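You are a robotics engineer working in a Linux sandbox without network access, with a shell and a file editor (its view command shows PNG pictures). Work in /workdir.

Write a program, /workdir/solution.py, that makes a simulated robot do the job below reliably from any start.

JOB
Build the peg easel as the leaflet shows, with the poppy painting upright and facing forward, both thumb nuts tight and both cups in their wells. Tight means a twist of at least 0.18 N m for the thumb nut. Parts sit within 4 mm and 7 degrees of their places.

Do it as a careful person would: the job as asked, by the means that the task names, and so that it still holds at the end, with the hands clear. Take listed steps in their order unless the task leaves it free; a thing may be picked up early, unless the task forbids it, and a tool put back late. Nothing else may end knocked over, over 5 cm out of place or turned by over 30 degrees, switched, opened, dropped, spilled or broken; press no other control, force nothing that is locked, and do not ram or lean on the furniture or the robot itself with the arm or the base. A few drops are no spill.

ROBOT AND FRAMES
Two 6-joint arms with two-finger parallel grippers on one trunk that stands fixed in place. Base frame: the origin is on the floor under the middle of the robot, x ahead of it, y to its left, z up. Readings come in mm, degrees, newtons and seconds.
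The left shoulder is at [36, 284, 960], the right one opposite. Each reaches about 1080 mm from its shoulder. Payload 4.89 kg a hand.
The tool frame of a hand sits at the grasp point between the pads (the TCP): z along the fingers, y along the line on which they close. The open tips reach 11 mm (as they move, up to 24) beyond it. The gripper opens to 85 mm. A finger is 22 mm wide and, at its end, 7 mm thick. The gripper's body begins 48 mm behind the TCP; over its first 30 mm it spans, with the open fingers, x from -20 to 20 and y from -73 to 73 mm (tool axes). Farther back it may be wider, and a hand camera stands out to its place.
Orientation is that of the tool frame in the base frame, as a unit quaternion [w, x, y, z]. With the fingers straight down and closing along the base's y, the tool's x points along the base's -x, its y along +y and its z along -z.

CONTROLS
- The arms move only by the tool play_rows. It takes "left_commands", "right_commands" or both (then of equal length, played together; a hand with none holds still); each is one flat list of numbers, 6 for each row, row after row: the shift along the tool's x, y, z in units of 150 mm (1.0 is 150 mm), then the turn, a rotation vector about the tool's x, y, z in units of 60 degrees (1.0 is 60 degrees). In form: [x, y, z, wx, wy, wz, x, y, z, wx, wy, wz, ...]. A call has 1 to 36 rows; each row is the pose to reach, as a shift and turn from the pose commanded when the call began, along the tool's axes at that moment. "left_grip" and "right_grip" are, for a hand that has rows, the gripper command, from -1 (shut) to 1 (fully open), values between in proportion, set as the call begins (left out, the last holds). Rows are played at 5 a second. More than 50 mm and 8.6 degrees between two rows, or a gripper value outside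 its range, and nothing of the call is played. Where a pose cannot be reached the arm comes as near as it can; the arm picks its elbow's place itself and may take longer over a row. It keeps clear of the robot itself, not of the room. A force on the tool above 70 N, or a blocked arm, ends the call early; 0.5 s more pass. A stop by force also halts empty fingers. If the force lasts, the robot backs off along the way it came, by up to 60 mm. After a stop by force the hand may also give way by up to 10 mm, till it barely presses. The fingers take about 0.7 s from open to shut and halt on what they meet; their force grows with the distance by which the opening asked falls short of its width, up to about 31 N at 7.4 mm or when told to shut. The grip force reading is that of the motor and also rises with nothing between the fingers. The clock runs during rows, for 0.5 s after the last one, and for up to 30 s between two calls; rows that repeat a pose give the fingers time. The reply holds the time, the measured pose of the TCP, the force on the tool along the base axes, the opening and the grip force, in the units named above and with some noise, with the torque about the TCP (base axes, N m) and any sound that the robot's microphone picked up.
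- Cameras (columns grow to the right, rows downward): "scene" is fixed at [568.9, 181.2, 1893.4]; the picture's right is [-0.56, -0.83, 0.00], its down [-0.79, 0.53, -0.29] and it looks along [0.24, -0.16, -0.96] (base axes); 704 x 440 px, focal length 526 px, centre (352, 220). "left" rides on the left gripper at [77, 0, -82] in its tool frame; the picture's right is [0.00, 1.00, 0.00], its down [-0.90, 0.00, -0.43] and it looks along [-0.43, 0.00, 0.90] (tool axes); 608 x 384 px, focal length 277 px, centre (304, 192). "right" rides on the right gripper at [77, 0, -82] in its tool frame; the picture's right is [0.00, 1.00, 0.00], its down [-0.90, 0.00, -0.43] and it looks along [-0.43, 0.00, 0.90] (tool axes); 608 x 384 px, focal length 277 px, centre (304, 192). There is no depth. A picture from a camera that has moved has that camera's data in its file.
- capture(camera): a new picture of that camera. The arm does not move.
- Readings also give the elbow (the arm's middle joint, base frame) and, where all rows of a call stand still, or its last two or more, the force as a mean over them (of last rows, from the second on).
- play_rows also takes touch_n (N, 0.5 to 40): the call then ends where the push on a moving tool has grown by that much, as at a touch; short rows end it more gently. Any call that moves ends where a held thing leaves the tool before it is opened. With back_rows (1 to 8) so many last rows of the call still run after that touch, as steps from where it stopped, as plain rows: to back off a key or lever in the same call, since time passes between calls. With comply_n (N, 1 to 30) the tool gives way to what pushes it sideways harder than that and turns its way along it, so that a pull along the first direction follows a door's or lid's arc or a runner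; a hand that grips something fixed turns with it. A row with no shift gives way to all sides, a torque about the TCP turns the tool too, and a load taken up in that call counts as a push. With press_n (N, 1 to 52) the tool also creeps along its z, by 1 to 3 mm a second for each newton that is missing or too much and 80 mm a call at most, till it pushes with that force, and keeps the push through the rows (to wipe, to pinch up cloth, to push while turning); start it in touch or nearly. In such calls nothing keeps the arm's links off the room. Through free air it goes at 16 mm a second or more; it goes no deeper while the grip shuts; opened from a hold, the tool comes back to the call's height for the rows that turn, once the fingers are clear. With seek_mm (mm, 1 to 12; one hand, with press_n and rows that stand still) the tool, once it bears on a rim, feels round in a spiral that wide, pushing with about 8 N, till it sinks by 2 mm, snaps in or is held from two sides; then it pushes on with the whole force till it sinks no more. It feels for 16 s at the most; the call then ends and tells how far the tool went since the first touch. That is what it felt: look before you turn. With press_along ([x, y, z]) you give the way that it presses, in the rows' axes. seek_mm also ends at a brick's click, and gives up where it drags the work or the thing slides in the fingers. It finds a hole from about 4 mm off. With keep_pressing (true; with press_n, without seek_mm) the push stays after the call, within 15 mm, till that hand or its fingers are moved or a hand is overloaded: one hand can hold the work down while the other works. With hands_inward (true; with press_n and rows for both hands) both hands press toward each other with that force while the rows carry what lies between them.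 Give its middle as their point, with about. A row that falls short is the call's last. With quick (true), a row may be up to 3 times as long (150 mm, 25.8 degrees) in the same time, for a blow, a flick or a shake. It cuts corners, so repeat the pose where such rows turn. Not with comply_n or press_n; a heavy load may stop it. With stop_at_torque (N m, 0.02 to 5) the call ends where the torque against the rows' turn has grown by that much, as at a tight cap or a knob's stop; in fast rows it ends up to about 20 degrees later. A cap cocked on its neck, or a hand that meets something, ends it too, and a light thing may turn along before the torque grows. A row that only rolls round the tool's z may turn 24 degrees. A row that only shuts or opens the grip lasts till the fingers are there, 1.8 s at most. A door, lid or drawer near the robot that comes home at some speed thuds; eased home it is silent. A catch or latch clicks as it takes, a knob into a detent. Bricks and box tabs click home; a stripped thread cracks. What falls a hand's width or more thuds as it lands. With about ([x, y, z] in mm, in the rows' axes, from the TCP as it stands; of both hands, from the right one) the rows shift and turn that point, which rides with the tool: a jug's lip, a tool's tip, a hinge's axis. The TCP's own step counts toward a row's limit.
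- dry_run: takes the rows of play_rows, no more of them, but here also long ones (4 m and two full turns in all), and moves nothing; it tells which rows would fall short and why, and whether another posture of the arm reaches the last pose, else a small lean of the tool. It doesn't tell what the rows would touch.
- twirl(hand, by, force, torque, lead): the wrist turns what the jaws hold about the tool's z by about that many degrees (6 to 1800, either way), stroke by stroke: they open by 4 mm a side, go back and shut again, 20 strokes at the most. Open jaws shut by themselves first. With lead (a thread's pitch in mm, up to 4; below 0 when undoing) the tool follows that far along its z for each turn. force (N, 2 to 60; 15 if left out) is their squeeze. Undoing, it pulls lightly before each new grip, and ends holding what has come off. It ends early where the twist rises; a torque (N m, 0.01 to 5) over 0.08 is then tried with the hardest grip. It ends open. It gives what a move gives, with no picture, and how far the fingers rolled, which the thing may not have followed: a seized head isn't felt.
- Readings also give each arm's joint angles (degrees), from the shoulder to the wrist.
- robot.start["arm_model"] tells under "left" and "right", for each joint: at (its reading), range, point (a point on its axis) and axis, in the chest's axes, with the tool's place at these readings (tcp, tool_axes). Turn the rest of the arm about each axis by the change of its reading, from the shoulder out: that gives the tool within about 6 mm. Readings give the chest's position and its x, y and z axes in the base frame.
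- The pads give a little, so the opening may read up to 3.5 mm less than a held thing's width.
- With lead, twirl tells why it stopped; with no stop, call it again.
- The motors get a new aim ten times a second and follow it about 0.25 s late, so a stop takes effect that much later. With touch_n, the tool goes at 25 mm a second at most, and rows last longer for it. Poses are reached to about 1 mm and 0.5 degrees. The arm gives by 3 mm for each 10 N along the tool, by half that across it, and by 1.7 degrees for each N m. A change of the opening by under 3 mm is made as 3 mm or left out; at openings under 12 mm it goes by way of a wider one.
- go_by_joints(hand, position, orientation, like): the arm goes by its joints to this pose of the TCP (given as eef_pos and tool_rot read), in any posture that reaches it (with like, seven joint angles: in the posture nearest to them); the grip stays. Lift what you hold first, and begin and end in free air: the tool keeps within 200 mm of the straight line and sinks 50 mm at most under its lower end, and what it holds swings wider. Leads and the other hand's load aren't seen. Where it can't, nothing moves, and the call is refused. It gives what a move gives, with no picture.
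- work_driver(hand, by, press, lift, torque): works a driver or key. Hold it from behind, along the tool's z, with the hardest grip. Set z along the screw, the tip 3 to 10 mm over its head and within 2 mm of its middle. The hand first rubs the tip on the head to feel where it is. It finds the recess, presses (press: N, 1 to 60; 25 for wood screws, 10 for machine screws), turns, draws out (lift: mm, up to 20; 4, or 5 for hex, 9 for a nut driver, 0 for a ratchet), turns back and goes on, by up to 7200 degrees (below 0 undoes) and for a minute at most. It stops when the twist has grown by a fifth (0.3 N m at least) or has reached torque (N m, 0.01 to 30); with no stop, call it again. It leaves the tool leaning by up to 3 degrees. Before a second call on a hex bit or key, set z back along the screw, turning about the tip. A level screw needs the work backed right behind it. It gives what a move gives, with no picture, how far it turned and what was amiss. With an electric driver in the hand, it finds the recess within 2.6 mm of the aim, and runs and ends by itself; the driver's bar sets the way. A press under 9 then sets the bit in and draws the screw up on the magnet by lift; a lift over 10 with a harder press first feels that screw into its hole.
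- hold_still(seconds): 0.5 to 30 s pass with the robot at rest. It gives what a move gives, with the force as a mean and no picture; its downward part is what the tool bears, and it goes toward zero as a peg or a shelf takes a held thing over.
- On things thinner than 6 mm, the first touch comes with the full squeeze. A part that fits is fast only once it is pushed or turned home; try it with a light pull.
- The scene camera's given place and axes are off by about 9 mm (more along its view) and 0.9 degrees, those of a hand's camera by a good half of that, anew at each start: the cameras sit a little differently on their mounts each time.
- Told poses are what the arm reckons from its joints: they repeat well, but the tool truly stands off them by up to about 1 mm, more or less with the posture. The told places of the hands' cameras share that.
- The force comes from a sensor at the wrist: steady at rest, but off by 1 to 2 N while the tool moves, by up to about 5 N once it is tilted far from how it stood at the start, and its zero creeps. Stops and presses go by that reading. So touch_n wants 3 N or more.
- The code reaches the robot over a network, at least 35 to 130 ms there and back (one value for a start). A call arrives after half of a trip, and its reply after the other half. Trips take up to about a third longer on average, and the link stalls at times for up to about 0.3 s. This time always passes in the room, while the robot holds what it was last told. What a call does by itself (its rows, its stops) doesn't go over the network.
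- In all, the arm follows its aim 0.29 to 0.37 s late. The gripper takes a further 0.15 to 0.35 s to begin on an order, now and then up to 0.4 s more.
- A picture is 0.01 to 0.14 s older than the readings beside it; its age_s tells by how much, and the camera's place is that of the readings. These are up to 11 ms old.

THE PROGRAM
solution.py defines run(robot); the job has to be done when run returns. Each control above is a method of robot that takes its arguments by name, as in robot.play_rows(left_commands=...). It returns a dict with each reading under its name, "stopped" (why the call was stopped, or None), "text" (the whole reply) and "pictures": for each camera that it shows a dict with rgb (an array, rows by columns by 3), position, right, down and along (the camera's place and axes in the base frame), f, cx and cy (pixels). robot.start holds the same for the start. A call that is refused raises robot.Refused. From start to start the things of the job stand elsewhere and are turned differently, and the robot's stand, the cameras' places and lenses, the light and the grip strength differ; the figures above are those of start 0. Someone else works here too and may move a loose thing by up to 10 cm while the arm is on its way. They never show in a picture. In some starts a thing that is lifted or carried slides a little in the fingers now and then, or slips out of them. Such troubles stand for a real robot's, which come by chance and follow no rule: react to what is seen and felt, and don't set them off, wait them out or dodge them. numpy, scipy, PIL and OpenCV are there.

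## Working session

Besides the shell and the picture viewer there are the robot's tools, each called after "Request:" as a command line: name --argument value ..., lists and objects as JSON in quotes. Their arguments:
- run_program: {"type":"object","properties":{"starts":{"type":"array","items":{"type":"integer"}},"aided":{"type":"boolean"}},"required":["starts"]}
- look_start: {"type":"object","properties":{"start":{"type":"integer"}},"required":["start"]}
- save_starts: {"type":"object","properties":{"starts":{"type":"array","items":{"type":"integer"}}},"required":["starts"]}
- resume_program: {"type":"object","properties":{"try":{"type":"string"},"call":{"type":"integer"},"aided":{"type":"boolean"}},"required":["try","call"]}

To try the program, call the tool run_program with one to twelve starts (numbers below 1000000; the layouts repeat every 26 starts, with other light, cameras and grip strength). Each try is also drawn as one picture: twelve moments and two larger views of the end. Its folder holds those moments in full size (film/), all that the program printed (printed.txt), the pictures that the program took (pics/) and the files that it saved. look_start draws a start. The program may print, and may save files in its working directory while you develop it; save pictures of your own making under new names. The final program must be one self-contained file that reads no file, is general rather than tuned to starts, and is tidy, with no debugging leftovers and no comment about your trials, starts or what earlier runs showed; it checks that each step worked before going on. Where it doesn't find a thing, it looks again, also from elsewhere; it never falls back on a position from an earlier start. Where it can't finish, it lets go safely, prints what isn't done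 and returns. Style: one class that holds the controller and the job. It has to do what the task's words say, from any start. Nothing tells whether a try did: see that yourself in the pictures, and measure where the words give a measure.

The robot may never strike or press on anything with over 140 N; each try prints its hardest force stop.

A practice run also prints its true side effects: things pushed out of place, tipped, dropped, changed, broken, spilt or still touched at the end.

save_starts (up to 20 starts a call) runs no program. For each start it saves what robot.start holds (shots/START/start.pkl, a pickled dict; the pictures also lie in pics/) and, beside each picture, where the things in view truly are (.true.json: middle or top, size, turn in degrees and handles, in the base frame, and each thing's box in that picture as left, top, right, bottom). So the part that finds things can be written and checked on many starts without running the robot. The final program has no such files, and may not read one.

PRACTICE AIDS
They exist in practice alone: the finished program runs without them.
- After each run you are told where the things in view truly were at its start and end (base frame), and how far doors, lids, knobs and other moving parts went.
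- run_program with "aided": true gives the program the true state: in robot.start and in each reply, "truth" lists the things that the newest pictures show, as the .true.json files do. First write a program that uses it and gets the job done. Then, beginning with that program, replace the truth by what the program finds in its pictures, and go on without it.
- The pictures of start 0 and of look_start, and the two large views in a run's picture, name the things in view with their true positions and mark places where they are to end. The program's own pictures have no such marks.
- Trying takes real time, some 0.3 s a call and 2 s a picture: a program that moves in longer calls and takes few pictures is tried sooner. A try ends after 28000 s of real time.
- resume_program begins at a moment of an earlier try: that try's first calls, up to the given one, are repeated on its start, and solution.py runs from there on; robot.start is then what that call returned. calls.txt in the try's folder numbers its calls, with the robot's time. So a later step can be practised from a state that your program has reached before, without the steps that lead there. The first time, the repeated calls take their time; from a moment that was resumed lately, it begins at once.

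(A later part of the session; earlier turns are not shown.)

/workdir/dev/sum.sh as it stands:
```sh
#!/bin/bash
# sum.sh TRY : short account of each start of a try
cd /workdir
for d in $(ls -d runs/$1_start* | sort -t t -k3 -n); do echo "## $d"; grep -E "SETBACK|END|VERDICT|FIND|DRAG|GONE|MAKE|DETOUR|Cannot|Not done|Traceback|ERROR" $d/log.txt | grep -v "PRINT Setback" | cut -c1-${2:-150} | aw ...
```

Request:
run_program --starts '[1001,1027,2001,2002,2003,2004,2005,2006,2007,2008,2009,2010]' --aided true

```text
start 1001: the program ran to its end; ended at 2704 s after 1049 calls; force stops 0; side effects: none; picture: runs/061_start1001/film.png
truly, at the start (base frame, mm): easel base middle [830.0, 65.0, 770.0], turned -85.0 degrees; easel upright middle [813.0, 305.0, 754.0], turned -90.0 degrees; easel peg middle [732.0, 390.0, 754.0], turned -36.0 degrees; dipper cup middle [649.0, 430.0, 759.0], turned 38.0 degrees; easel upright middle [813.0, 249.0, 754.0], turned -90.0 degrees; easel peg middle [710.0, 473.0, 754.0], turned -17.0 degrees; dipper cup middle [661.0, -168.0, 761.0], turned -178.0 degrees; canvas ledge middle [804.0, -114.0, 760.0], turned -1.0 degrees; poppy field painting middle [800.0, -298.0, 811.0], turned 179.0 degrees; top canvas holder middle [847.0, -205.0, 757.0], turned -1.0 degrees; head rail middle [850.0, 365.0, 754.0], turned 0.0 degrees; thumb nut middle [820.0, 429.0, 753.0], turned -176.0 degrees; thumb nut middle [858.0, 491.0, 747.0], turned 138.0 degrees; upright parts board middle [810.0, 345.0, 758.0], turned -90.0 degrees; ledge parts board middle [802.0, -203.0, 753.0], turned -91.0 degrees
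truly, at the end (base frame, mm): easel base middle [759.0, 93.0, 770.0], turned 99.0 degrees; easel upright middle [715.0, 147.0, 892.0], turned 99.0 degrees; easel peg middle [754.0, 151.0, 815.0], turned 93.0 degrees; dipper cup middle [843.0, 61.0, 775.0], turned 62.0 degrees; easel upright middle [733.0, 29.0, 892.0], turned 99.0 degrees; dipper cup middle [830.0, 150.0, 775.0], turned 84.0 degrees; canvas ledge middle [747.0, 92.0, 836.0], turned 98.0 degrees; poppy field painting middle [737.0, 94.0, 906.0], turned 98.0 degrees; top canvas holder middle [718.0, 87.0, 971.0], turned 98.0 degrees; head rail middle [699.0, 84.0, 1002.0], turned -81.0 degrees; thumb nut middle [706.0, 25.0, 1017.0], turned 95.0 degrees; thumb nut middle [688.0, 143.0, 1017.0], turned -48.0 degrees
Setback: the hands cannot reach the peg and the ledge at once.
The easel is built.

start 1027: the program ran to its end; ended at 1783 s after 857 calls; force stops 0; side effects: none; picture: runs/061_start1027/film.png
truly, at the start (base frame, mm): easel base middle [830.0, 65.0, 770.0], turned -85.0 degrees; easel upright middle [813.0, 305.0, 754.0], turned -90.0 degrees; easel peg middle [732.0, 390.0, 754.0], turned -36.0 degrees; dipper cup middle [649.0, 430.0, 759.0], turned 38.0 degrees; easel upright middle [813.0, 249.0, 754.0], turned -90.0 degrees; easel peg middle [710.0, 473.0, 754.0], turned -17.0 degrees; dipper cup middle [661.0, -168.0, 761.0], turned -178.0 degrees; canvas ledge middle [804.0, -114.0, 760.0], turned -1.0 degrees; poppy field painting middle [800.0, -298.0, 811.0], turned 179.0 degrees; top canvas holder middle [847.0, -205.0, 757.0], turned -1.0 degrees; head rail middle [850.0, 365.0, 754.0], turned 0.0 degrees; thumb nut middle [820.0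, 429.0, 753.0], turned -176.0 degrees; thumb nut middle [858.0, 491.0, 747.0], turned 138.0 degrees; ledge parts board middle [802.0, -203.0, 753.0], turned -91.0 degrees; upright parts board middle [810.0, 345.0, 758.0], turned -90.0 degrees
truly, at the end (base frame, mm): easel base middle [758.0, 89.0, 770.0], turned 97.0 degrees; easel upright middle [716.0, 145.0, 892.0], turned 97.0 degrees; dipper cup middle [830.0, 143.0, 775.0], turned 120.0 degrees; dipper cup middle [841.0, 53.0, 775.0], turned -82.0 degrees; canvas ledge middle [745.0, 88.0, 838.0], turned 97.0 degrees; poppy field painting middle [736.0, 87.0, 908.0], turned 97.0 degrees; top canvas holder middle [716.0, 84.0, 973.0], turned 96.0 degrees; head rail middle [698.0, 82.0, 1002.0], turned -83.0 degrees; thumb nut middle [703.0, 22.0, 1017.0], turned 90.0 degrees; thumb nut middle [689.0, 142.0, 1017.0], turned -43.0 degrees
Setback: the fingers missed the upright.
The easel is built.

start 2001: the program ran to its end; ended at 2132 s after 1048 calls; force stops 0; side effects: none; picture: runs/061_start2001/film.png
truly, at the start (base frame, mm): easel base middle [818.0, -19.0, 770.0], turned -90.0 degrees; easel upright middle [813.0, 205.0, 754.0], turned -90.0 degrees; easel peg middle [843.0, 303.0, 754.0], turned 38.0 degrees; dipper cup middle [705.0, 270.0, 761.0], turned -90.0 degrees; easel upright middle [813.0, 149.0, 754.0], turned -90.0 degrees; easel peg middle [752.0, 304.0, 754.0], turned -22.0 degrees; dipper cup middle [721.0, -333.0, 761.0], turned -97.0 degrees; canvas ledge middle [834.0, -210.0, 760.0], turned -4.0 degrees; poppy field painting middle [812.0, -395.0, 811.0], turned 177.0 degrees; top canvas holder middle [862.0, -304.0, 757.0], turned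 -3.0 degrees; head rail middle [850.0, 265.0, 754.0], turned 0.0 degrees; thumb nut middle [713.0, 395.0, 747.0], turned -164.0 degrees; thumb nut middle [655.0, 321.0, 751.0], turned -98.0 degrees; ledge parts board middle [817.0, -300.0, 753.0], turned -93.0 degrees; upright parts board middle [810.0, 245.0, 758.0], turned -90.0 degrees
truly, at the end (base frame, mm): easel base middle [760.0, -8.0, 770.0], turned 87.0 degrees; easel upright middle [729.0, 54.0, 892.0], turned 86.0 degrees; dipper cup middle [842.0, 33.0, 775.0], turned 162.0 degrees; easel upright middle [722.0, -65.0, 892.0], turned 86.0 degrees; dipper cup middle [837.0, -57.0, 775.0], turned -131.0 degrees; canvas ledge middle [747.0, -7.0, 838.0], turned 87.0 degrees; poppy field painting middle [739.0, -7.0, 908.0], turned 87.0 degrees; top canvas holder middle [719.0, -5.0, 973.0], turned 86.0 degrees; head rail middle [701.0, -4.0, 1002.0], turned -93.0 degrees; thumb nut middle [696.0, -64.0, 1017.0], turned -5.0 degrees; thumb nut middle [703.0, 55.0, 1017.0], turned -38.0 degrees
Setback: the painting has left the fingers.
The easel is built.

start 2002: the program ran to its end; ended at 957 s after 441 calls; force stops 0; side effects: none; picture: runs/061_start2002/film.png
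truly, at the start (base frame, mm): easel base middle [813.0, -14.0, 770.0], turned 0.0 degrees; easel upright middle [863.0, 205.0, 754.0], turned -90.0 degrees; easel peg middle [776.0, 379.0, 762.0], turned 1.0 degrees; dipper cup middle [703.0, 284.0, 759.0], turned 102.0 degrees; easel upright middle [863.0, 149.0, 754.0], turned -90.0 degrees; easel peg middle [819.0, 416.0, 748.0], turned 96.0 degrees; dipper cup middle [699.0, -348.0, 759.0], turned 149.0 degrees; canvas ledge middle [861.0, -203.0, 760.0], turned -1.0 degrees; poppy field painting middle [857.0, -387.0, 811.0], turned 179.0 degrees; top canvas holder middle [904.0, -294.0, 757.0], turned -1.0 degrees; head rail middle [900.0, 265.0, 754.0], turned 0.0 degrees; thumb nut middle [947.0, 404.0, 747.0], turned 102.0 degrees; thumb nut middle [882.0, 384.0, 747.0], turned 45.0 degrees; upright parts board middle [860.0, 245.0, 758.0], turned -90.0 degrees
truly, at the end (base frame, mm): easel base middle [800.0, -7.0, 770.0], turned 87.0 degrees; easel upright middle [767.0, 55.0, 892.0], turned 87.0 degrees; easel peg middle [788.0, 54.0, 815.0], turned 96.0 degrees; dipper cup middle [703.0, 284.0, 759.0], turned 102.0 degrees; easel upright middle [761.0, -65.0, 892.0], turned 87.0 degrees; easel peg middle [782.0, -66.0, 816.0], turned 152.0 degrees; dipper cup middle [699.0, -348.0, 759.0], turned 149.0 degrees; canvas ledge middle [861.0, -203.0, 760.0], turned -1.0 degrees; poppy field painting middle [857.0, -387.0, 811.0], turned 179.0 degrees; top canvas holder middle [904.0, -294.0, 757.0], turned -1.0 degrees; head rail middle [900.0, 265.0, 754.0], turned 0.0 degrees; thumb nut middle [947.0, 404.0, 747.0], turned 102.0 degrees; thumb nut middle [882.0, 384.0, 747.0], turned 45.0 degrees
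Setback: invalid index to scalar variable..
Setback: list index out of range.
Setback: list index out of range.
Setback: list index out of range.
Setback: list index out of range.
Setback: list index out of range.
Setback: list index out of range.
Setback: list index out of range.
Cannot go on: too many setbacks.
Not done: ledge, painting, holder, rail, nut, nut, cup, cup

start 2003: the program ran to its end; ended at 1994 s after 962 calls; force stops 0; side effects: none; picture: runs/061_start2003/film.png
truly, at the start (base frame, mm): easel base middle [796.0, -116.0, 770.0], turned 6.0 degrees; easel upright middle [813.0, 105.0, 754.0], turned -90.0 degrees; easel peg middle [651.0, 220.0, 749.0], turned 39.0 degrees; dipper cup middle [654.0, 153.0, 760.0], turned 104.0 degrees; easel upright middle [813.0, 49.0, 754.0], turned -90.0 degrees; easel peg middle [872.0, 261.0, 754.0], turned -94.0 degrees; dipper cup middle [658.0, -351.0, 760.0], turned -83.0 degrees; canvas ledge middle [817.0, -304.0, 760.0], turned -4.0 degrees; poppy field painting middle [805.0, -487.0, 811.0], turned 176.0 degrees; top canvas holder middle [856.0, -397.0, 757.0], turned -4.0 degrees; head rail middle [850.0, 165.0, 754.0], turned 0.0 degrees; thumb nut middle [826.0, 219.0, 753.0], turned -23.0 degrees; thumb nut middle [782.0, 289.0, 747.0], turned 50.0 degrees; upright parts board middle [810.0, 145.0, 758.0], turned -90.0 degrees; ledge parts board middle [812.0, -393.0, 753.0], turned -94.0 degrees
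truly, at the end (base frame, mm): easel base middle [760.0, -118.0, 770.0], turned 76.0 degrees; easel upright middle [740.0, -52.0, 892.0], turned 75.0 degrees; dipper cup middle [847.0, -93.0, 775.0], turned 91.0 degrees; easel upright middle [711.0, -168.0, 892.0], turned 75.0 degrees; dipper cup middle [825.0, -181.0, 775.0], turned -152.0 degrees; canvas ledge middle [747.0, -115.0, 838.0], turned 76.0 degrees; poppy field painting middle [738.0, -113.0, 908.0], turned 76.0 degrees; top canvas holder middle [719.0, -108.0, 973.0], turned 76.0 degrees; head rail middle [701.0, -103.0, 1002.0], turned -104.0 degrees; thumb nut middle [685.0, -161.0, 1017.0], turned -153.0 degrees; thumb nut middle [714.0, -45.0, 1017.0], turned -155.0 degrees; ledge parts board middle [812.0, -393.0, 753.0], turned -94.0 degrees
The easel is built.

start 2004: the program ran to its end; ended at 1871 s after 892 calls; force stops 0; side effects: none; picture: runs/061_start2004/film.png
truly, at the start (base frame, mm): easel base middle [784.0, -111.0, 770.0], turned 88.0 degrees; easel upright middle [813.0, 105.0, 754.0], turned -90.0 degrees; easel peg middle [750.0, 224.0, 754.0], turned -59.0 degrees; dipper cup middle [679.0, 160.0, 761.0], turned -126.0 degrees; easel upright middle [813.0, 49.0, 754.0], turned -90.0 degrees; easel peg middle [846.0, 296.0, 748.0], turned 56.0 degrees; dipper cup middle [653.0, -292.0, 759.0], turned -169.0 degrees; canvas ledge middle [810.0, -316.0, 760.0], turned 0.0 degrees; poppy field painting middle [810.0, -500.0, 811.0], turned 180.0 degrees; top canvas holder middle [855.0, -406.0, 757.0], turned 0.0 degrees; head rail middle [804.0, 176.0, 754.0], turned -178.0 degrees; thumb nut middle [902.0, 291.0, 747.0], turned 155.0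 degrees; thumb nut middle [745.0, 273.0, 753.0], turned -178.0 degrees; ledge parts board middle [810.0, -405.0, 753.0], turned -90.0 degrees; upright parts board middle [810.0, 145.0, 758.0], turned -90.0 degrees
truly, at the end (base frame, mm): easel base middle [761.0, -120.0, 770.0], turned 75.0 degrees; easel upright middle [742.0, -53.0, 892.0], turned 74.0 degrees; dipper cup middle [849.0, -98.0, 775.0], turned -7.0 degrees; easel upright middle [711.0, -169.0, 892.0], turned 75.0 degrees; dipper cup middle [824.0, -185.0, 775.0], turned -170.0 degrees; canvas ledge middle [748.0, -117.0, 838.0], turned 75.0 degrees; poppy field painting middle [740.0, -114.0, 908.0], turned 75.0 degrees; top canvas holder middle [720.0, -109.0, 973.0], turned 74.0 degrees; head rail middle [702.0, -104.0, 1002.0], turned 75.0 degrees; thumb nut middle [717.0, -46.0, 1017.0], turned -48.0 degrees; thumb nut middle [685.0, -161.0, 1017.0], turned 63.0 degrees; ledge parts board middle [810.0, -405.0, 753.0], turned -90.0 degrees
The easel is built.

start 2005: the program ran to its end; ended at 1925 s after 917 calls; force stops 0; side effects: none; picture: runs/061_start2005/film.png
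truly, at the start (base frame, mm): easel base middle [856.0, -35.0, 770.0], turned -98.0 degrees; easel upright middle [814.0, 203.0, 754.0], turned -90.0 degrees; easel peg middle [763.0, 372.0, 754.0], turned 10.0 degrees; dipper cup middle [690.0, 263.0, 761.0], turned 8.0 degrees; easel upright middle [814.0, 147.0, 754.0], turned -90.0 degrees; easel peg middle [749.0, 292.0, 754.0], turned -66.0 degrees; dipper cup middle [678.0, -322.0, 761.0], turned 93.0 degrees; canvas ledge middle [810.0, -216.0, 760.0], turned 0.0 degrees; poppy field painting middle [810.0, -400.0, 811.0], turned 180.0 degrees; top canvas holder middle [855.0, -306.0, 757.0], turned 0.0 degrees; head rail middle [867.0, 270.0, 754.0], turned 13.0 degrees; thumb nut middle [831.0, 372.0, 753.0], turned 113.0 degrees; thumb nut middle [717.0, 353.0, 753.0], turned 19.0 degrees; ledge parts board middle [810.0, -305.0, 753.0], turned -90.0 degrees; upright parts board middle [811.0, 243.0, 758.0], turned -90.0 degrees
truly, at the end (base frame, mm): easel base middle [757.0, -12.0, 770.0], turned 86.0 degrees; easel upright middle [725.0, 50.0, 892.0], turned 86.0 degrees; dipper cup middle [838.0, 27.0, 775.0], turned 66.0 degrees; easel upright middle [717.0, -69.0, 892.0], turned 86.0 degrees; dipper cup middle [832.0, -62.0, 775.0], turned 40.0 degrees; canvas ledge middle [744.0, -11.0, 838.0], turned 86.0 degrees; poppy field painting middle [734.0, -10.0, 908.0], turned 86.0 degrees; top canvas holder middle [715.0, -9.0, 973.0], turned 86.0 degrees; head rail middle [696.0, -8.0, 1002.0], turned -94.0 degrees; thumb nut middle [699.0, 52.0, 1017.0], turned -127.0 degrees; thumb nut middle [691.0, -67.0, 1017.0], turned -101.0 degrees
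Setback: the upright is no longer where it was.
The easel is built.

start 2006: the program ran to its end; ended at 1657 s after 789 calls; force stops 0; side effects: none; picture: runs/061_start2006/film.png
truly, at the start (base frame, mm): easel base middle [913.0, 15.0, 770.0], turned -89.0 degrees; easel upright middle [871.0, 252.0, 754.0], turned -84.0 degrees; easel peg middle [741.0, 453.0, 748.0], turned 112.0 degrees; dipper cup middle [702.0, 326.0, 759.0], turned -77.0 degrees; easel upright middle [878.0, 196.0, 754.0], turned -84.0 degrees; easel peg middle [769.0, 326.0, 754.0], turned 6.0 degrees; dipper cup middle [698.0, -335.0, 758.0], turned -55.0 degrees; canvas ledge middle [860.0, -166.0, 760.0], turned 0.0 degrees; poppy field painting middle [860.0, -350.0, 811.0], turned -180.0 degrees; top canvas holder middle [905.0, -256.0, 757.0], turned 0.0 degrees; head rail middle [919.0, 325.0, 754.0], turned 179.0 degrees; thumb nut middle [840.0, 411.0, 753.0], turned -64.0 degrees; thumb nut middle [722.0, 374.0, 753.0], turned 92.0 degrees; upright parts board middle [864.0, 292.0, 758.0], turned -84.0 degrees
truly, at the end (base frame, mm): easel base middle [798.0, 29.0, 770.0], turned 91.0 degrees; easel upright middle [761.0, 88.0, 892.0], turned 91.0 degrees; dipper cup middle [876.0, 75.0, 775.0], turned -7.0 degrees; easel upright middle [764.0, -32.0, 892.0], turned 91.0 degrees; dipper cup middle [878.0, -14.0, 775.0], turned -121.0 degrees; canvas ledge middle [785.0, 29.0, 838.0], turned 91.0 degrees; poppy field painting middle [776.0, 30.0, 908.0], turned 91.0 degrees; top canvas holder middle [756.0, 28.0, 973.0], turned 91.0 degrees; head rail middle [737.0, 27.0, 1002.0], turned 91.0 degrees; thumb nut middle [737.0, -32.0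, 1017.0], turned 179.0 degrees; thumb nut middle [734.0, 87.0, 1017.0], turned 118.0 degrees
The easel is built.

start 2007: the program ran to its end; ended at 1851 s after 926 calls; force stops 0; side effects: none; picture: runs/061_start2007/film.png
truly, at the start (base frame, mm): easel base middle [845.0, -72.0, 770.0], turned -92.0 degrees; easel upright middle [813.0, 155.0, 754.0], turned -90.0 degrees; easel peg middle [886.0, 337.0, 762.0], turned -130.0 degrees; dipper cup middle [736.0, 234.0, 761.0], turned 75.0 degrees; easel upright middle [813.0, 99.0, 754.0], turned -90.0 degrees; easel peg middle [658.0, 239.0, 749.0], turned -51.0 degrees; dipper cup middle [672.0, -380.0, 761.0], turned 176.0 degrees; canvas ledge middle [834.0, -258.0, 760.0], turned 6.0 degrees; poppy field painting middle [805.0, -443.0, 811.0], turned 177.0 degrees; top canvas holder middle [812.0, -365.0, 757.0], turned 14.0 degrees; head rail middle [850.0, 215.0, 754.0], turned 0.0 degrees; thumb nut middle [764.0, 343.0, 747.0], turned 46.0 degrees; thumb nut middle [694.0, 314.0, 753.0], turned 165.0 degrees; upright parts board middle [810.0, 195.0, 758.0], turned -90.0 degrees
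truly, at the end (base frame, mm): easel base middle [757.0, -60.0, 770.0], turned 81.0 degrees; easel upright middle [731.0, 5.0, 892.0], turned 80.0 degrees; dipper cup middle [842.0, -27.0, 775.0], turned -44.0 degrees; easel upright middle [713.0, -113.0, 892.0], turned 80.0 degrees; dipper cup middle [827.0, -116.0, 775.0], turned 124.0 degrees; canvas ledge middle [744.0, -58.0, 838.0], turned 81.0 degrees; poppy field painting middle [735.0, -56.0, 908.0], turned 81.0 degrees; top canvas holder middle [716.0, -54.0, 973.0], turned 81.0 degrees; head rail middle [697.0, -51.0, 1002.0], turned -99.0 degrees; thumb nut middle [687.0, -109.0, 1017.0], turned 6.0 degrees; thumb nut middle [705.0, 9.0, 1017.0], turned -114.0 degrees; ledge parts board middle [810.0, -348.0, 753.0], turned -93.0 degrees
Setback: the left arm was stopped: stopped in row 5 (left hand): the held thing left the tool; the commanded pose is now the measured one.
The easel is built.

start 2008: the program ran to its end; ended at 1993 s after 956 calls; force stops 0; side effects: none; picture: runs/061_start2008/film.png
truly, at the start (base frame, mm): easel base middle [866.0, -31.0, 770.0], turned 86.0 degrees; easel upright middle [813.0, 205.0, 754.0], turned -90.0 degrees; easel peg middle [659.0, 354.0, 749.0], turned -79.0 degrees; dipper cup middle [648.0, 286.0, 758.0], turned 81.0 degrees; easel upright middle [813.0, 149.0, 754.0], turned -90.0 degrees; easel peg middle [890.0, 393.0, 762.0], turned 146.0 degrees; dipper cup middle [709.0, -340.0, 761.0], turned 134.0 degrees; canvas ledge middle [810.0, -216.0, 760.0], turned 0.0 degrees; poppy field painting middle [810.0, -400.0, 811.0], turned 180.0 degrees; top canvas holder middle [855.0, -306.0, 757.0], turned 0.0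 degrees; head rail middle [850.0, 265.0, 754.0], turned 0.0 degrees; thumb nut middle [803.0, 390.0, 753.0], turned 1.0 degrees; thumb nut middle [790.0, 313.0, 753.0], turned -125.0 degrees; ledge parts board middle [810.0, -305.0, 753.0], turned -90.0 degrees; upright parts board middle [810.0, 245.0, 758.0], turned -90.0 degrees
truly, at the end (base frame, mm): easel base middle [758.0, -6.0, 770.0], turned 87.0 degrees; easel upright middle [726.0, 56.0, 892.0], turned 86.0 degrees; dipper cup middle [838.0, 35.0, 775.0], turned 139.0 degrees; easel upright middle [719.0, -64.0, 892.0], turned 86.0 degrees; dipper cup middle [833.0, -55.0, 775.0], turned 85.0 degrees; canvas ledge middle [745.0, -5.0, 838.0], turned 87.0 degrees; poppy field painting middle [736.0, -6.0, 908.0], turned 87.0 degrees; top canvas holder middle [717.0, -3.0, 973.0], turned 87.0 degrees; head rail middle [698.0, -2.0, 1002.0], turned -93.0 degrees; thumb nut middle [700.0, 57.0, 1017.0], turned 61.0 degrees; thumb nut middle [693.0, -62.0, 1017.0], turned 126.0 degrees
The easel is built.

start 2009: the program ran to its end; ended at 1924 s after 917 calls; force stops 0; side effects: none; picture: runs/061_start2009/film.png
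truly, at the start (base frame, mm): easel base middle [861.0, 71.0, 770.0], turned -95.0 degrees; easel upright middle [863.0, 305.0, 754.0], turned -90.0 degrees; easel peg middle [737.0, 428.0, 754.0], turned -151.0 degrees; dipper cup middle [766.0, 382.0, 761.0], turned 77.0 degrees; easel upright middle [863.0, 249.0, 754.0], turned -90.0 degrees; easel peg middle [940.0, 481.0, 762.0], turned 79.0 degrees; dipper cup middle [794.0, -187.0, 761.0], turned -126.0 degrees; canvas ledge middle [868.0, -109.0, 760.0], turned 0.0 degrees; poppy field painting middle [866.0, -293.0, 811.0], turned 180.0 degrees; top canvas holder middle [912.0, -199.0, 757.0], turned 0.0 degrees; head rail middle [900.0, 365.0, 754.0], turned 0.0 degrees; thumb nut middle [735.0, 480.0, 751.0], turned 173.0 degrees; thumb nut middle [841.0, 412.0, 753.0], turned -47.0 degrees; ledge parts board middle [867.0, -198.0, 753.0], turned -90.0 degrees; upright parts board middle [860.0, 345.0, 758.0], turned -90.0 degrees
truly, at the end (base frame, mm): easel base middle [800.0, 92.0, 770.0], turned 98.0 degrees; easel upright middle [757.0, 146.0, 892.0], turned 98.0 degrees; easel peg middle [794.0, 31.0, 815.0], turned 99.0 degrees; dipper cup middle [884.0, 57.0, 775.0], turned 70.0 degrees; easel upright middle [773.0, 28.0, 892.0], turned 98.0 degrees; easel peg middle [779.0, 150.0, 815.0], turned 107.0 degrees; dipper cup middle [872.0, 148.0, 775.0], turned 123.0 degrees; canvas ledge middle [787.0, 90.0, 838.0], turned 98.0 degrees; poppy field painting middle [778.0, 89.0, 908.0], turned 98.0 degrees; top canvas holder middle [758.0, 86.0, 973.0], turned 98.0 degrees; head rail middle [740.0, 83.0, 1002.0], turned -82.0 degrees; thumb nut middle [730.0, 142.0, 1017.0], turned -13.0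 degrees; thumb nut middle [746.0, 24.0, 1017.0], turned -156.0 degrees
Setback: the fingers missed the upright.
The easel is built.

start 2010: the program ran to its end; ended at 1875 s after 917 calls; force stops 0; side effects: none; picture: runs/061_start2010/film.png
truly, at the start (base frame, mm): easel base middle [819.0, -130.0, 770.0], turned -90.0 degrees; easel upright middle [816.0, 106.0, 754.0], turned -84.0 degrees; easel peg middle [853.0, 240.0, 772.0], turned -84.0 degrees; dipper cup middle [702.0, 160.0, 761.0], turned -84.0 degrees; easel upright middle [821.0, 50.0, 754.0], turned -84.0 degrees; easel peg middle [802.0, 224.0, 754.0], turned -97.0 degrees; dipper cup middle [657.0, -403.0, 761.0], turned -136.0 degrees; canvas ledge middle [786.0, -305.0, 760.0], turned 3.0 degrees; poppy field painting middle [797.0, -489.0, 811.0], turned -177.0 degrees; top canvas holder middle [836.0, -392.0, 757.0], turned 3.0 degrees; head rail middle [847.0, 169.0, 754.0], turned 6.0 degrees; thumb nut middle [813.0, 282.0, 751.0], turned 143.0 degrees; thumb nut middle [754.0, 266.0, 753.0], turned 178.0 degrees; ledge parts board middle [791.0, -394.0, 753.0], turned -87.0 degrees; upright parts board middle [809.0, 146.0, 758.0], turned -84.0 degrees
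truly, at the end (base frame, mm): easel base middle [761.0, -128.0, 770.0], turned 76.0 degrees; easel upright middle [741.0, -62.0, 892.0], turned 76.0 degrees; dipper cup middle [847.0, -103.0, 775.0], turned 96.0 degrees; easel upright middle [712.0, -178.0, 892.0], turned 75.0 degrees; dipper cup middle [826.0, -191.0, 775.0], turned 165.0 degrees; canvas ledge middle [748.0, -125.0, 838.0], turned 76.0 degrees; poppy field painting middle [740.0, -123.0, 908.0], turned 76.0 degrees; top canvas holder middle [721.0, -119.0, 973.0], turned 76.0 degrees; head rail middle [702.0, -115.0, 1002.0], turned -104.0 degrees; thumb nut middle [715.0, -56.0, 1017.0], turned -80.0 degrees; thumb nut middle [687.0, -172.0, 1017.0], turned 63.0 degrees; ledge parts board middle [791.0, -394.0, 753.0], turned -87.0 degrees
Setback: the upright is no longer where it was.
The easel is built.
```

```bash
cd /workdir; dev/sum.sh 061 200 10; grep -A25 -m2 "SETBACK BUG" runs/061_start2002/log.txt | cut -c1-200
```

```text
## runs/061_start1001
[518] FIND AGAIN cup [649.94 431.62 758.52] yaw 0.8 tilt 15.7
[874] EXAMINED peg GONE
[883] SETBACK in choose_hands : the hands cannot reach the peg and the ledge at once
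[1048] END t 2703.8 real 4053 pics 275
[1048] VERDICT FAILED upr 0.3 | upr 1.0 | peg 19.4 BAD tilt 16 yaw 0 | peg 0.9 | led 2.6 | pai 5.1 BAD tilt 0 yaw 1 | hol 2.4 | rai 2.1 | nut 1.6 | nut 0.7 | cup 0.6 | cup 0.6
## runs/061_start1027
[118] SETBACK in grasp : the fingers missed the upright
[132] FIND AGAIN upright [818.16 252.44 761.03] yaw -89.3 tilt 93.2
[545] FIND AGAIN cup [648.58 428.77 758.54] yaw -0.5 tilt 15.6
[856] END t 1782.8 real 2300 pics 255
[856] VERDICT OK upr 0.8 | upr 0.9 | peg 1.9 | peg 0.6 | led 0.8 | pai 1.2 | hol 1.1 | rai 1.8 | nut 1.0 | nut 1.0 | cup 1.0 | cup 0.5
## runs/061_start2001
[237] grasp left peg cost 22.7 open 12.4 tip [ -1.74   0.   -13.  ] z [-0.94  0.    0.34] x [0.34 0.   0.94] DETOUR
[430] SETBACK in check_hold : the painting has left the fingers
[446] FIND AGAIN painting [ 812.15 -396.28  805.  ] yaw 0.0 tilt 0.0
[503] FIND AGAIN cup [ 721.28 -333.29  761.78] yaw 0.1 tilt 0.8
[510] FIND AGAIN holder [ 862.1  -305.69  757.27] yaw -4.0 tilt 0.8
[1047] END t 2131.6 real 2947 pics 300
[1047] VERDICT OK upr 1.0 | upr 1.1 | peg 2.0 | peg 0.4 | led 0.7 | pai 0.7 | hol 0.9 | rai 1.1 | nut 1.1 | nut 1.6 | cup 1.0 | cup 1.3
## runs/061_start2002
[56] FIND AGAIN cup [703.09 284.86 759.36] yaw -0.3 tilt 20.4
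[353] FIND AGAIN ledge [ 860.99 -202.06  760.41] yaw -1.4 tilt 0.3
[353] SETBACK BUG in find_again : Traceback (most recent call last):
[437] PRINT Cannot go on: too many setbacks.
[440] PRINT Not done: ledge, painting, holder, rail, nut, nut, cup, cup
[440] END t 956.5 real 1179 pics 125
[440] VERDICT FAILED upr 1.0 | upr 0.7 | peg 0.4 | peg 0.7 | ledge UNSEEN | painting UNSEEN | holder UNSEEN | rail UNSEEN | nut UNSEEN | nut UNSEEN | cup UNSEEN | cup UNSEEN
## runs/061_start2003
[228] grasp left peg cost 15.8 open 58 tip [ 5.  6. -4.] z [ 0.  1. -0.] x [ 1. -0.  0.] DETOUR
[467] FIND AGAIN cup [ 659.61 -351.63  759.97] yaw -0.2 tilt 24.0
[961] END t 1993.9 real 2693 pics 263
[961] VERDICT OK upr 0.8 | upr 0.5 | peg 1.0 | peg 0.6 | led 0.9 | pai 1.4 | hol 1.0 | rai 2.2 | nut 0.6 | nut 0.6 | cup 0.4 | cup 0.3
## runs/061_start2004
[891] END t 1871.0 real 2384 pics 255
[891] VERDICT OK upr 0.6 | upr 0.5 | peg 1.2 | peg 0.4 | led 1.0 | pai 0.8 | hol 1.2 | rai 2.5 | nut 1.2 | nut 0.2 | cup 1.7 | cup 1.3
## runs/061_start2005
[115] SETBACK in grasp : the upright is no longer where it was
[129] FIND AGAIN upright [819.61 144.89 754.94] yaw -89.1 tilt 89.7
[916] END t 1924.5 real 2405 pics 262
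[916] VERDICT OK upr 1.1 | upr 0.8 | peg 0.4 | peg 0.5 | led 0.6 | pai 1.9 | hol 0.9 | rai 2.5 | nut 0.6 | nut 0.6 | cup 0.4 | cup 0.6
## runs/061_start2006
[788] END t 1657.3 real 2208 pics 228
[788] VERDICT OK upr 0.9 | upr 0.4 | peg 1.3 | peg 1.2 | led 0.6 | pai 1.6 | hol 0.9 | rai 2.6 | nut 0.3 | nut 1.5 | cup 1.0 | cup 0.5
## runs/061_start2007
[194] SETBACK in travel : the left arm was stopped: stopped in row 5 (left hand): the held thing left the tool; the commanded pose is now the measured one
[204] FIND AGAIN peg [874.   281.25 747.44] yaw 0.0 tilt 90.0
[537] FIND AGAIN cup [736.26 233.28 760.82] yaw 0.0 tilt 0.7
[544] FIND AGAIN nut [764.42 341.65 746.38] yaw 0.0 tilt 1.4
[550] FIND AGAIN rail [852.86 219.7  756.51] yaw -0.7 tilt 3.4
[612] FIND AGAIN nut [696.21 314.91 756.7 ] yaw -178.4 tilt 166.8
[925] END t 1850.5 real 2471 pics 283
[925] VERDICT OK upr 0.7 | upr 0.8 | peg 1.6 | peg 0.5 | led 0.7 | pai 1.3 | hol 0.6 | rai 2.1 | nut 0.7 | nut 0.4 | cup 0.9 | cup 0.9
## runs/061_start2008
[587] FIND AGAIN cup [648.99 285.83 758.53] yaw -0.0 tilt 13.8
[688] grasp left nut cost 11.4 open 40 tip [-3.   0.  11.5] z [-0.82  0.   -0.57] x [ 0.57  0.   -0.82] DETOUR
[955] END t 1992.7 real 2624 pics 285
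[955] VERDICT OK upr 0.3 | upr 0.7 | peg 0.4 | peg 0.4 | led 0.7 | pai 1.4 | hol 0.9 | rai 1.7 | nut 0.7 | nut 0.6 | cup 1.0 | cup 0.8
## runs/061_start2009
[122] SETBACK in grasp : the fingers missed the upright
[136] FIND AGAIN upright [861.86 245.1  762.42] yaw -88.6 tilt 88.3
[916] END t 1923.5 real 2455 pics 269
[916] VERDICT OK upr 0.6 | upr 0.6 | peg 2.5 | peg 0.9 | led 0.7 | pai 1.0 | hol 1.2 | rai 2.1 | nut 1.2 | nut 0.9 | cup 1.4 | cup 0.7
## runs/061_start2010
[90] DRAG upright [816.97 102.81 751.56] yaw -84.5 tilt 90.7 ('left', np.float64(10.5), array([-19.62,   3.9 ,   0.  ]), array([ 0.,  0., -1.]))
[112] SETBACK in grasp : the upright is no longer where it was
[124] FIND AGAIN upright [822.53  48.32 752.63] yaw -84.4 tilt 90.3
[432] FIND AGAIN painting [ 796.6  -488.77  810.8 ] yaw -176.6 tilt 0.1
[916] END t 1874.8 real 2368 pics 267
[916] VERDICT OK upr 0.8 | upr 0.5 | peg 1.2 | peg 0.6 | led 0.9 | pai 0.7 | hol 1.0 | rai 2.4 | nut 0.9 | nut 1.3 | cup 0.4 | cup 1.1
[353] SETBACK BUG in find_again : Traceback (most recent call last):
  File "solution.py", line 2470, in g
    try: r = f(self, *a, **k)
             ~^^^^^^^^^^^^^^^
  File "solution.py", line 1456, in find_again
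    found = [t for likeness, t in self.search(model, pictures, window, model.rests)
                                  ~~~~~~~~~~~^^^^^^^^^^^^^^^^^^^^^^^^^^^^^^^^^^^^^^
  File "solution.py", line 1280, in search
    poses = [pose for rest in rests for pose in self.outline_guesses(model, rest, pictures, window, count)]
                                                ~~~~~~~~~~~~~~~~~~~~^^^^^^^^^^^^^^^^^^^^^^^^^^^^^^^^^^^^^^
  File "solution.py", line 1111, in outline_guesses
    score += slopes[level][i:i + rows, j:j + columns] * np.complex64(normal)
             ~~~~~~~~~~~~~^^^^^^^^^^^^^^^^^^^^^^^^^^^
IndexError: invalid index to scalar variable.

[353] PRINT Setback: invalid index to scalar variable..
[360]      pegs 757.9 [[59.6, -4.8, 55.5], [-60.5, -4.9, 56.4]]
[365]      pegs 768.0 [[59.6, -4.8, 55.5], [-60.5, -4.9, 56.4]]
[365] inspect right base [799.5   -6.36 769.31] yaw 87.2 tilt 0.1 like 0.95 2
[365] PRINT Setback: list index out of range.
[371]      pegs 786.6 [[59.8, -4.7, 55.6], [-60.4, -4.7, 56.7]]
[376]      pegs 796.5 [[59.8, -4.7, 55.6], [-60.4, -4.7, 56.7]]
[376] inspect right base [799.38  -6.45 769.33] yaw 87.2 tilt 0.1 like 0.95 2
[376] PRINT Setback: list index out of range.
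[384]      pegs 816.9 [[59.9, -4.8, 55.5], [-60.2, -4.8, 56.7]]
[390]      pegs 828.6 [[59.9, -4.8, 55.5], [-60.2, -4.8, 56.7]]
```

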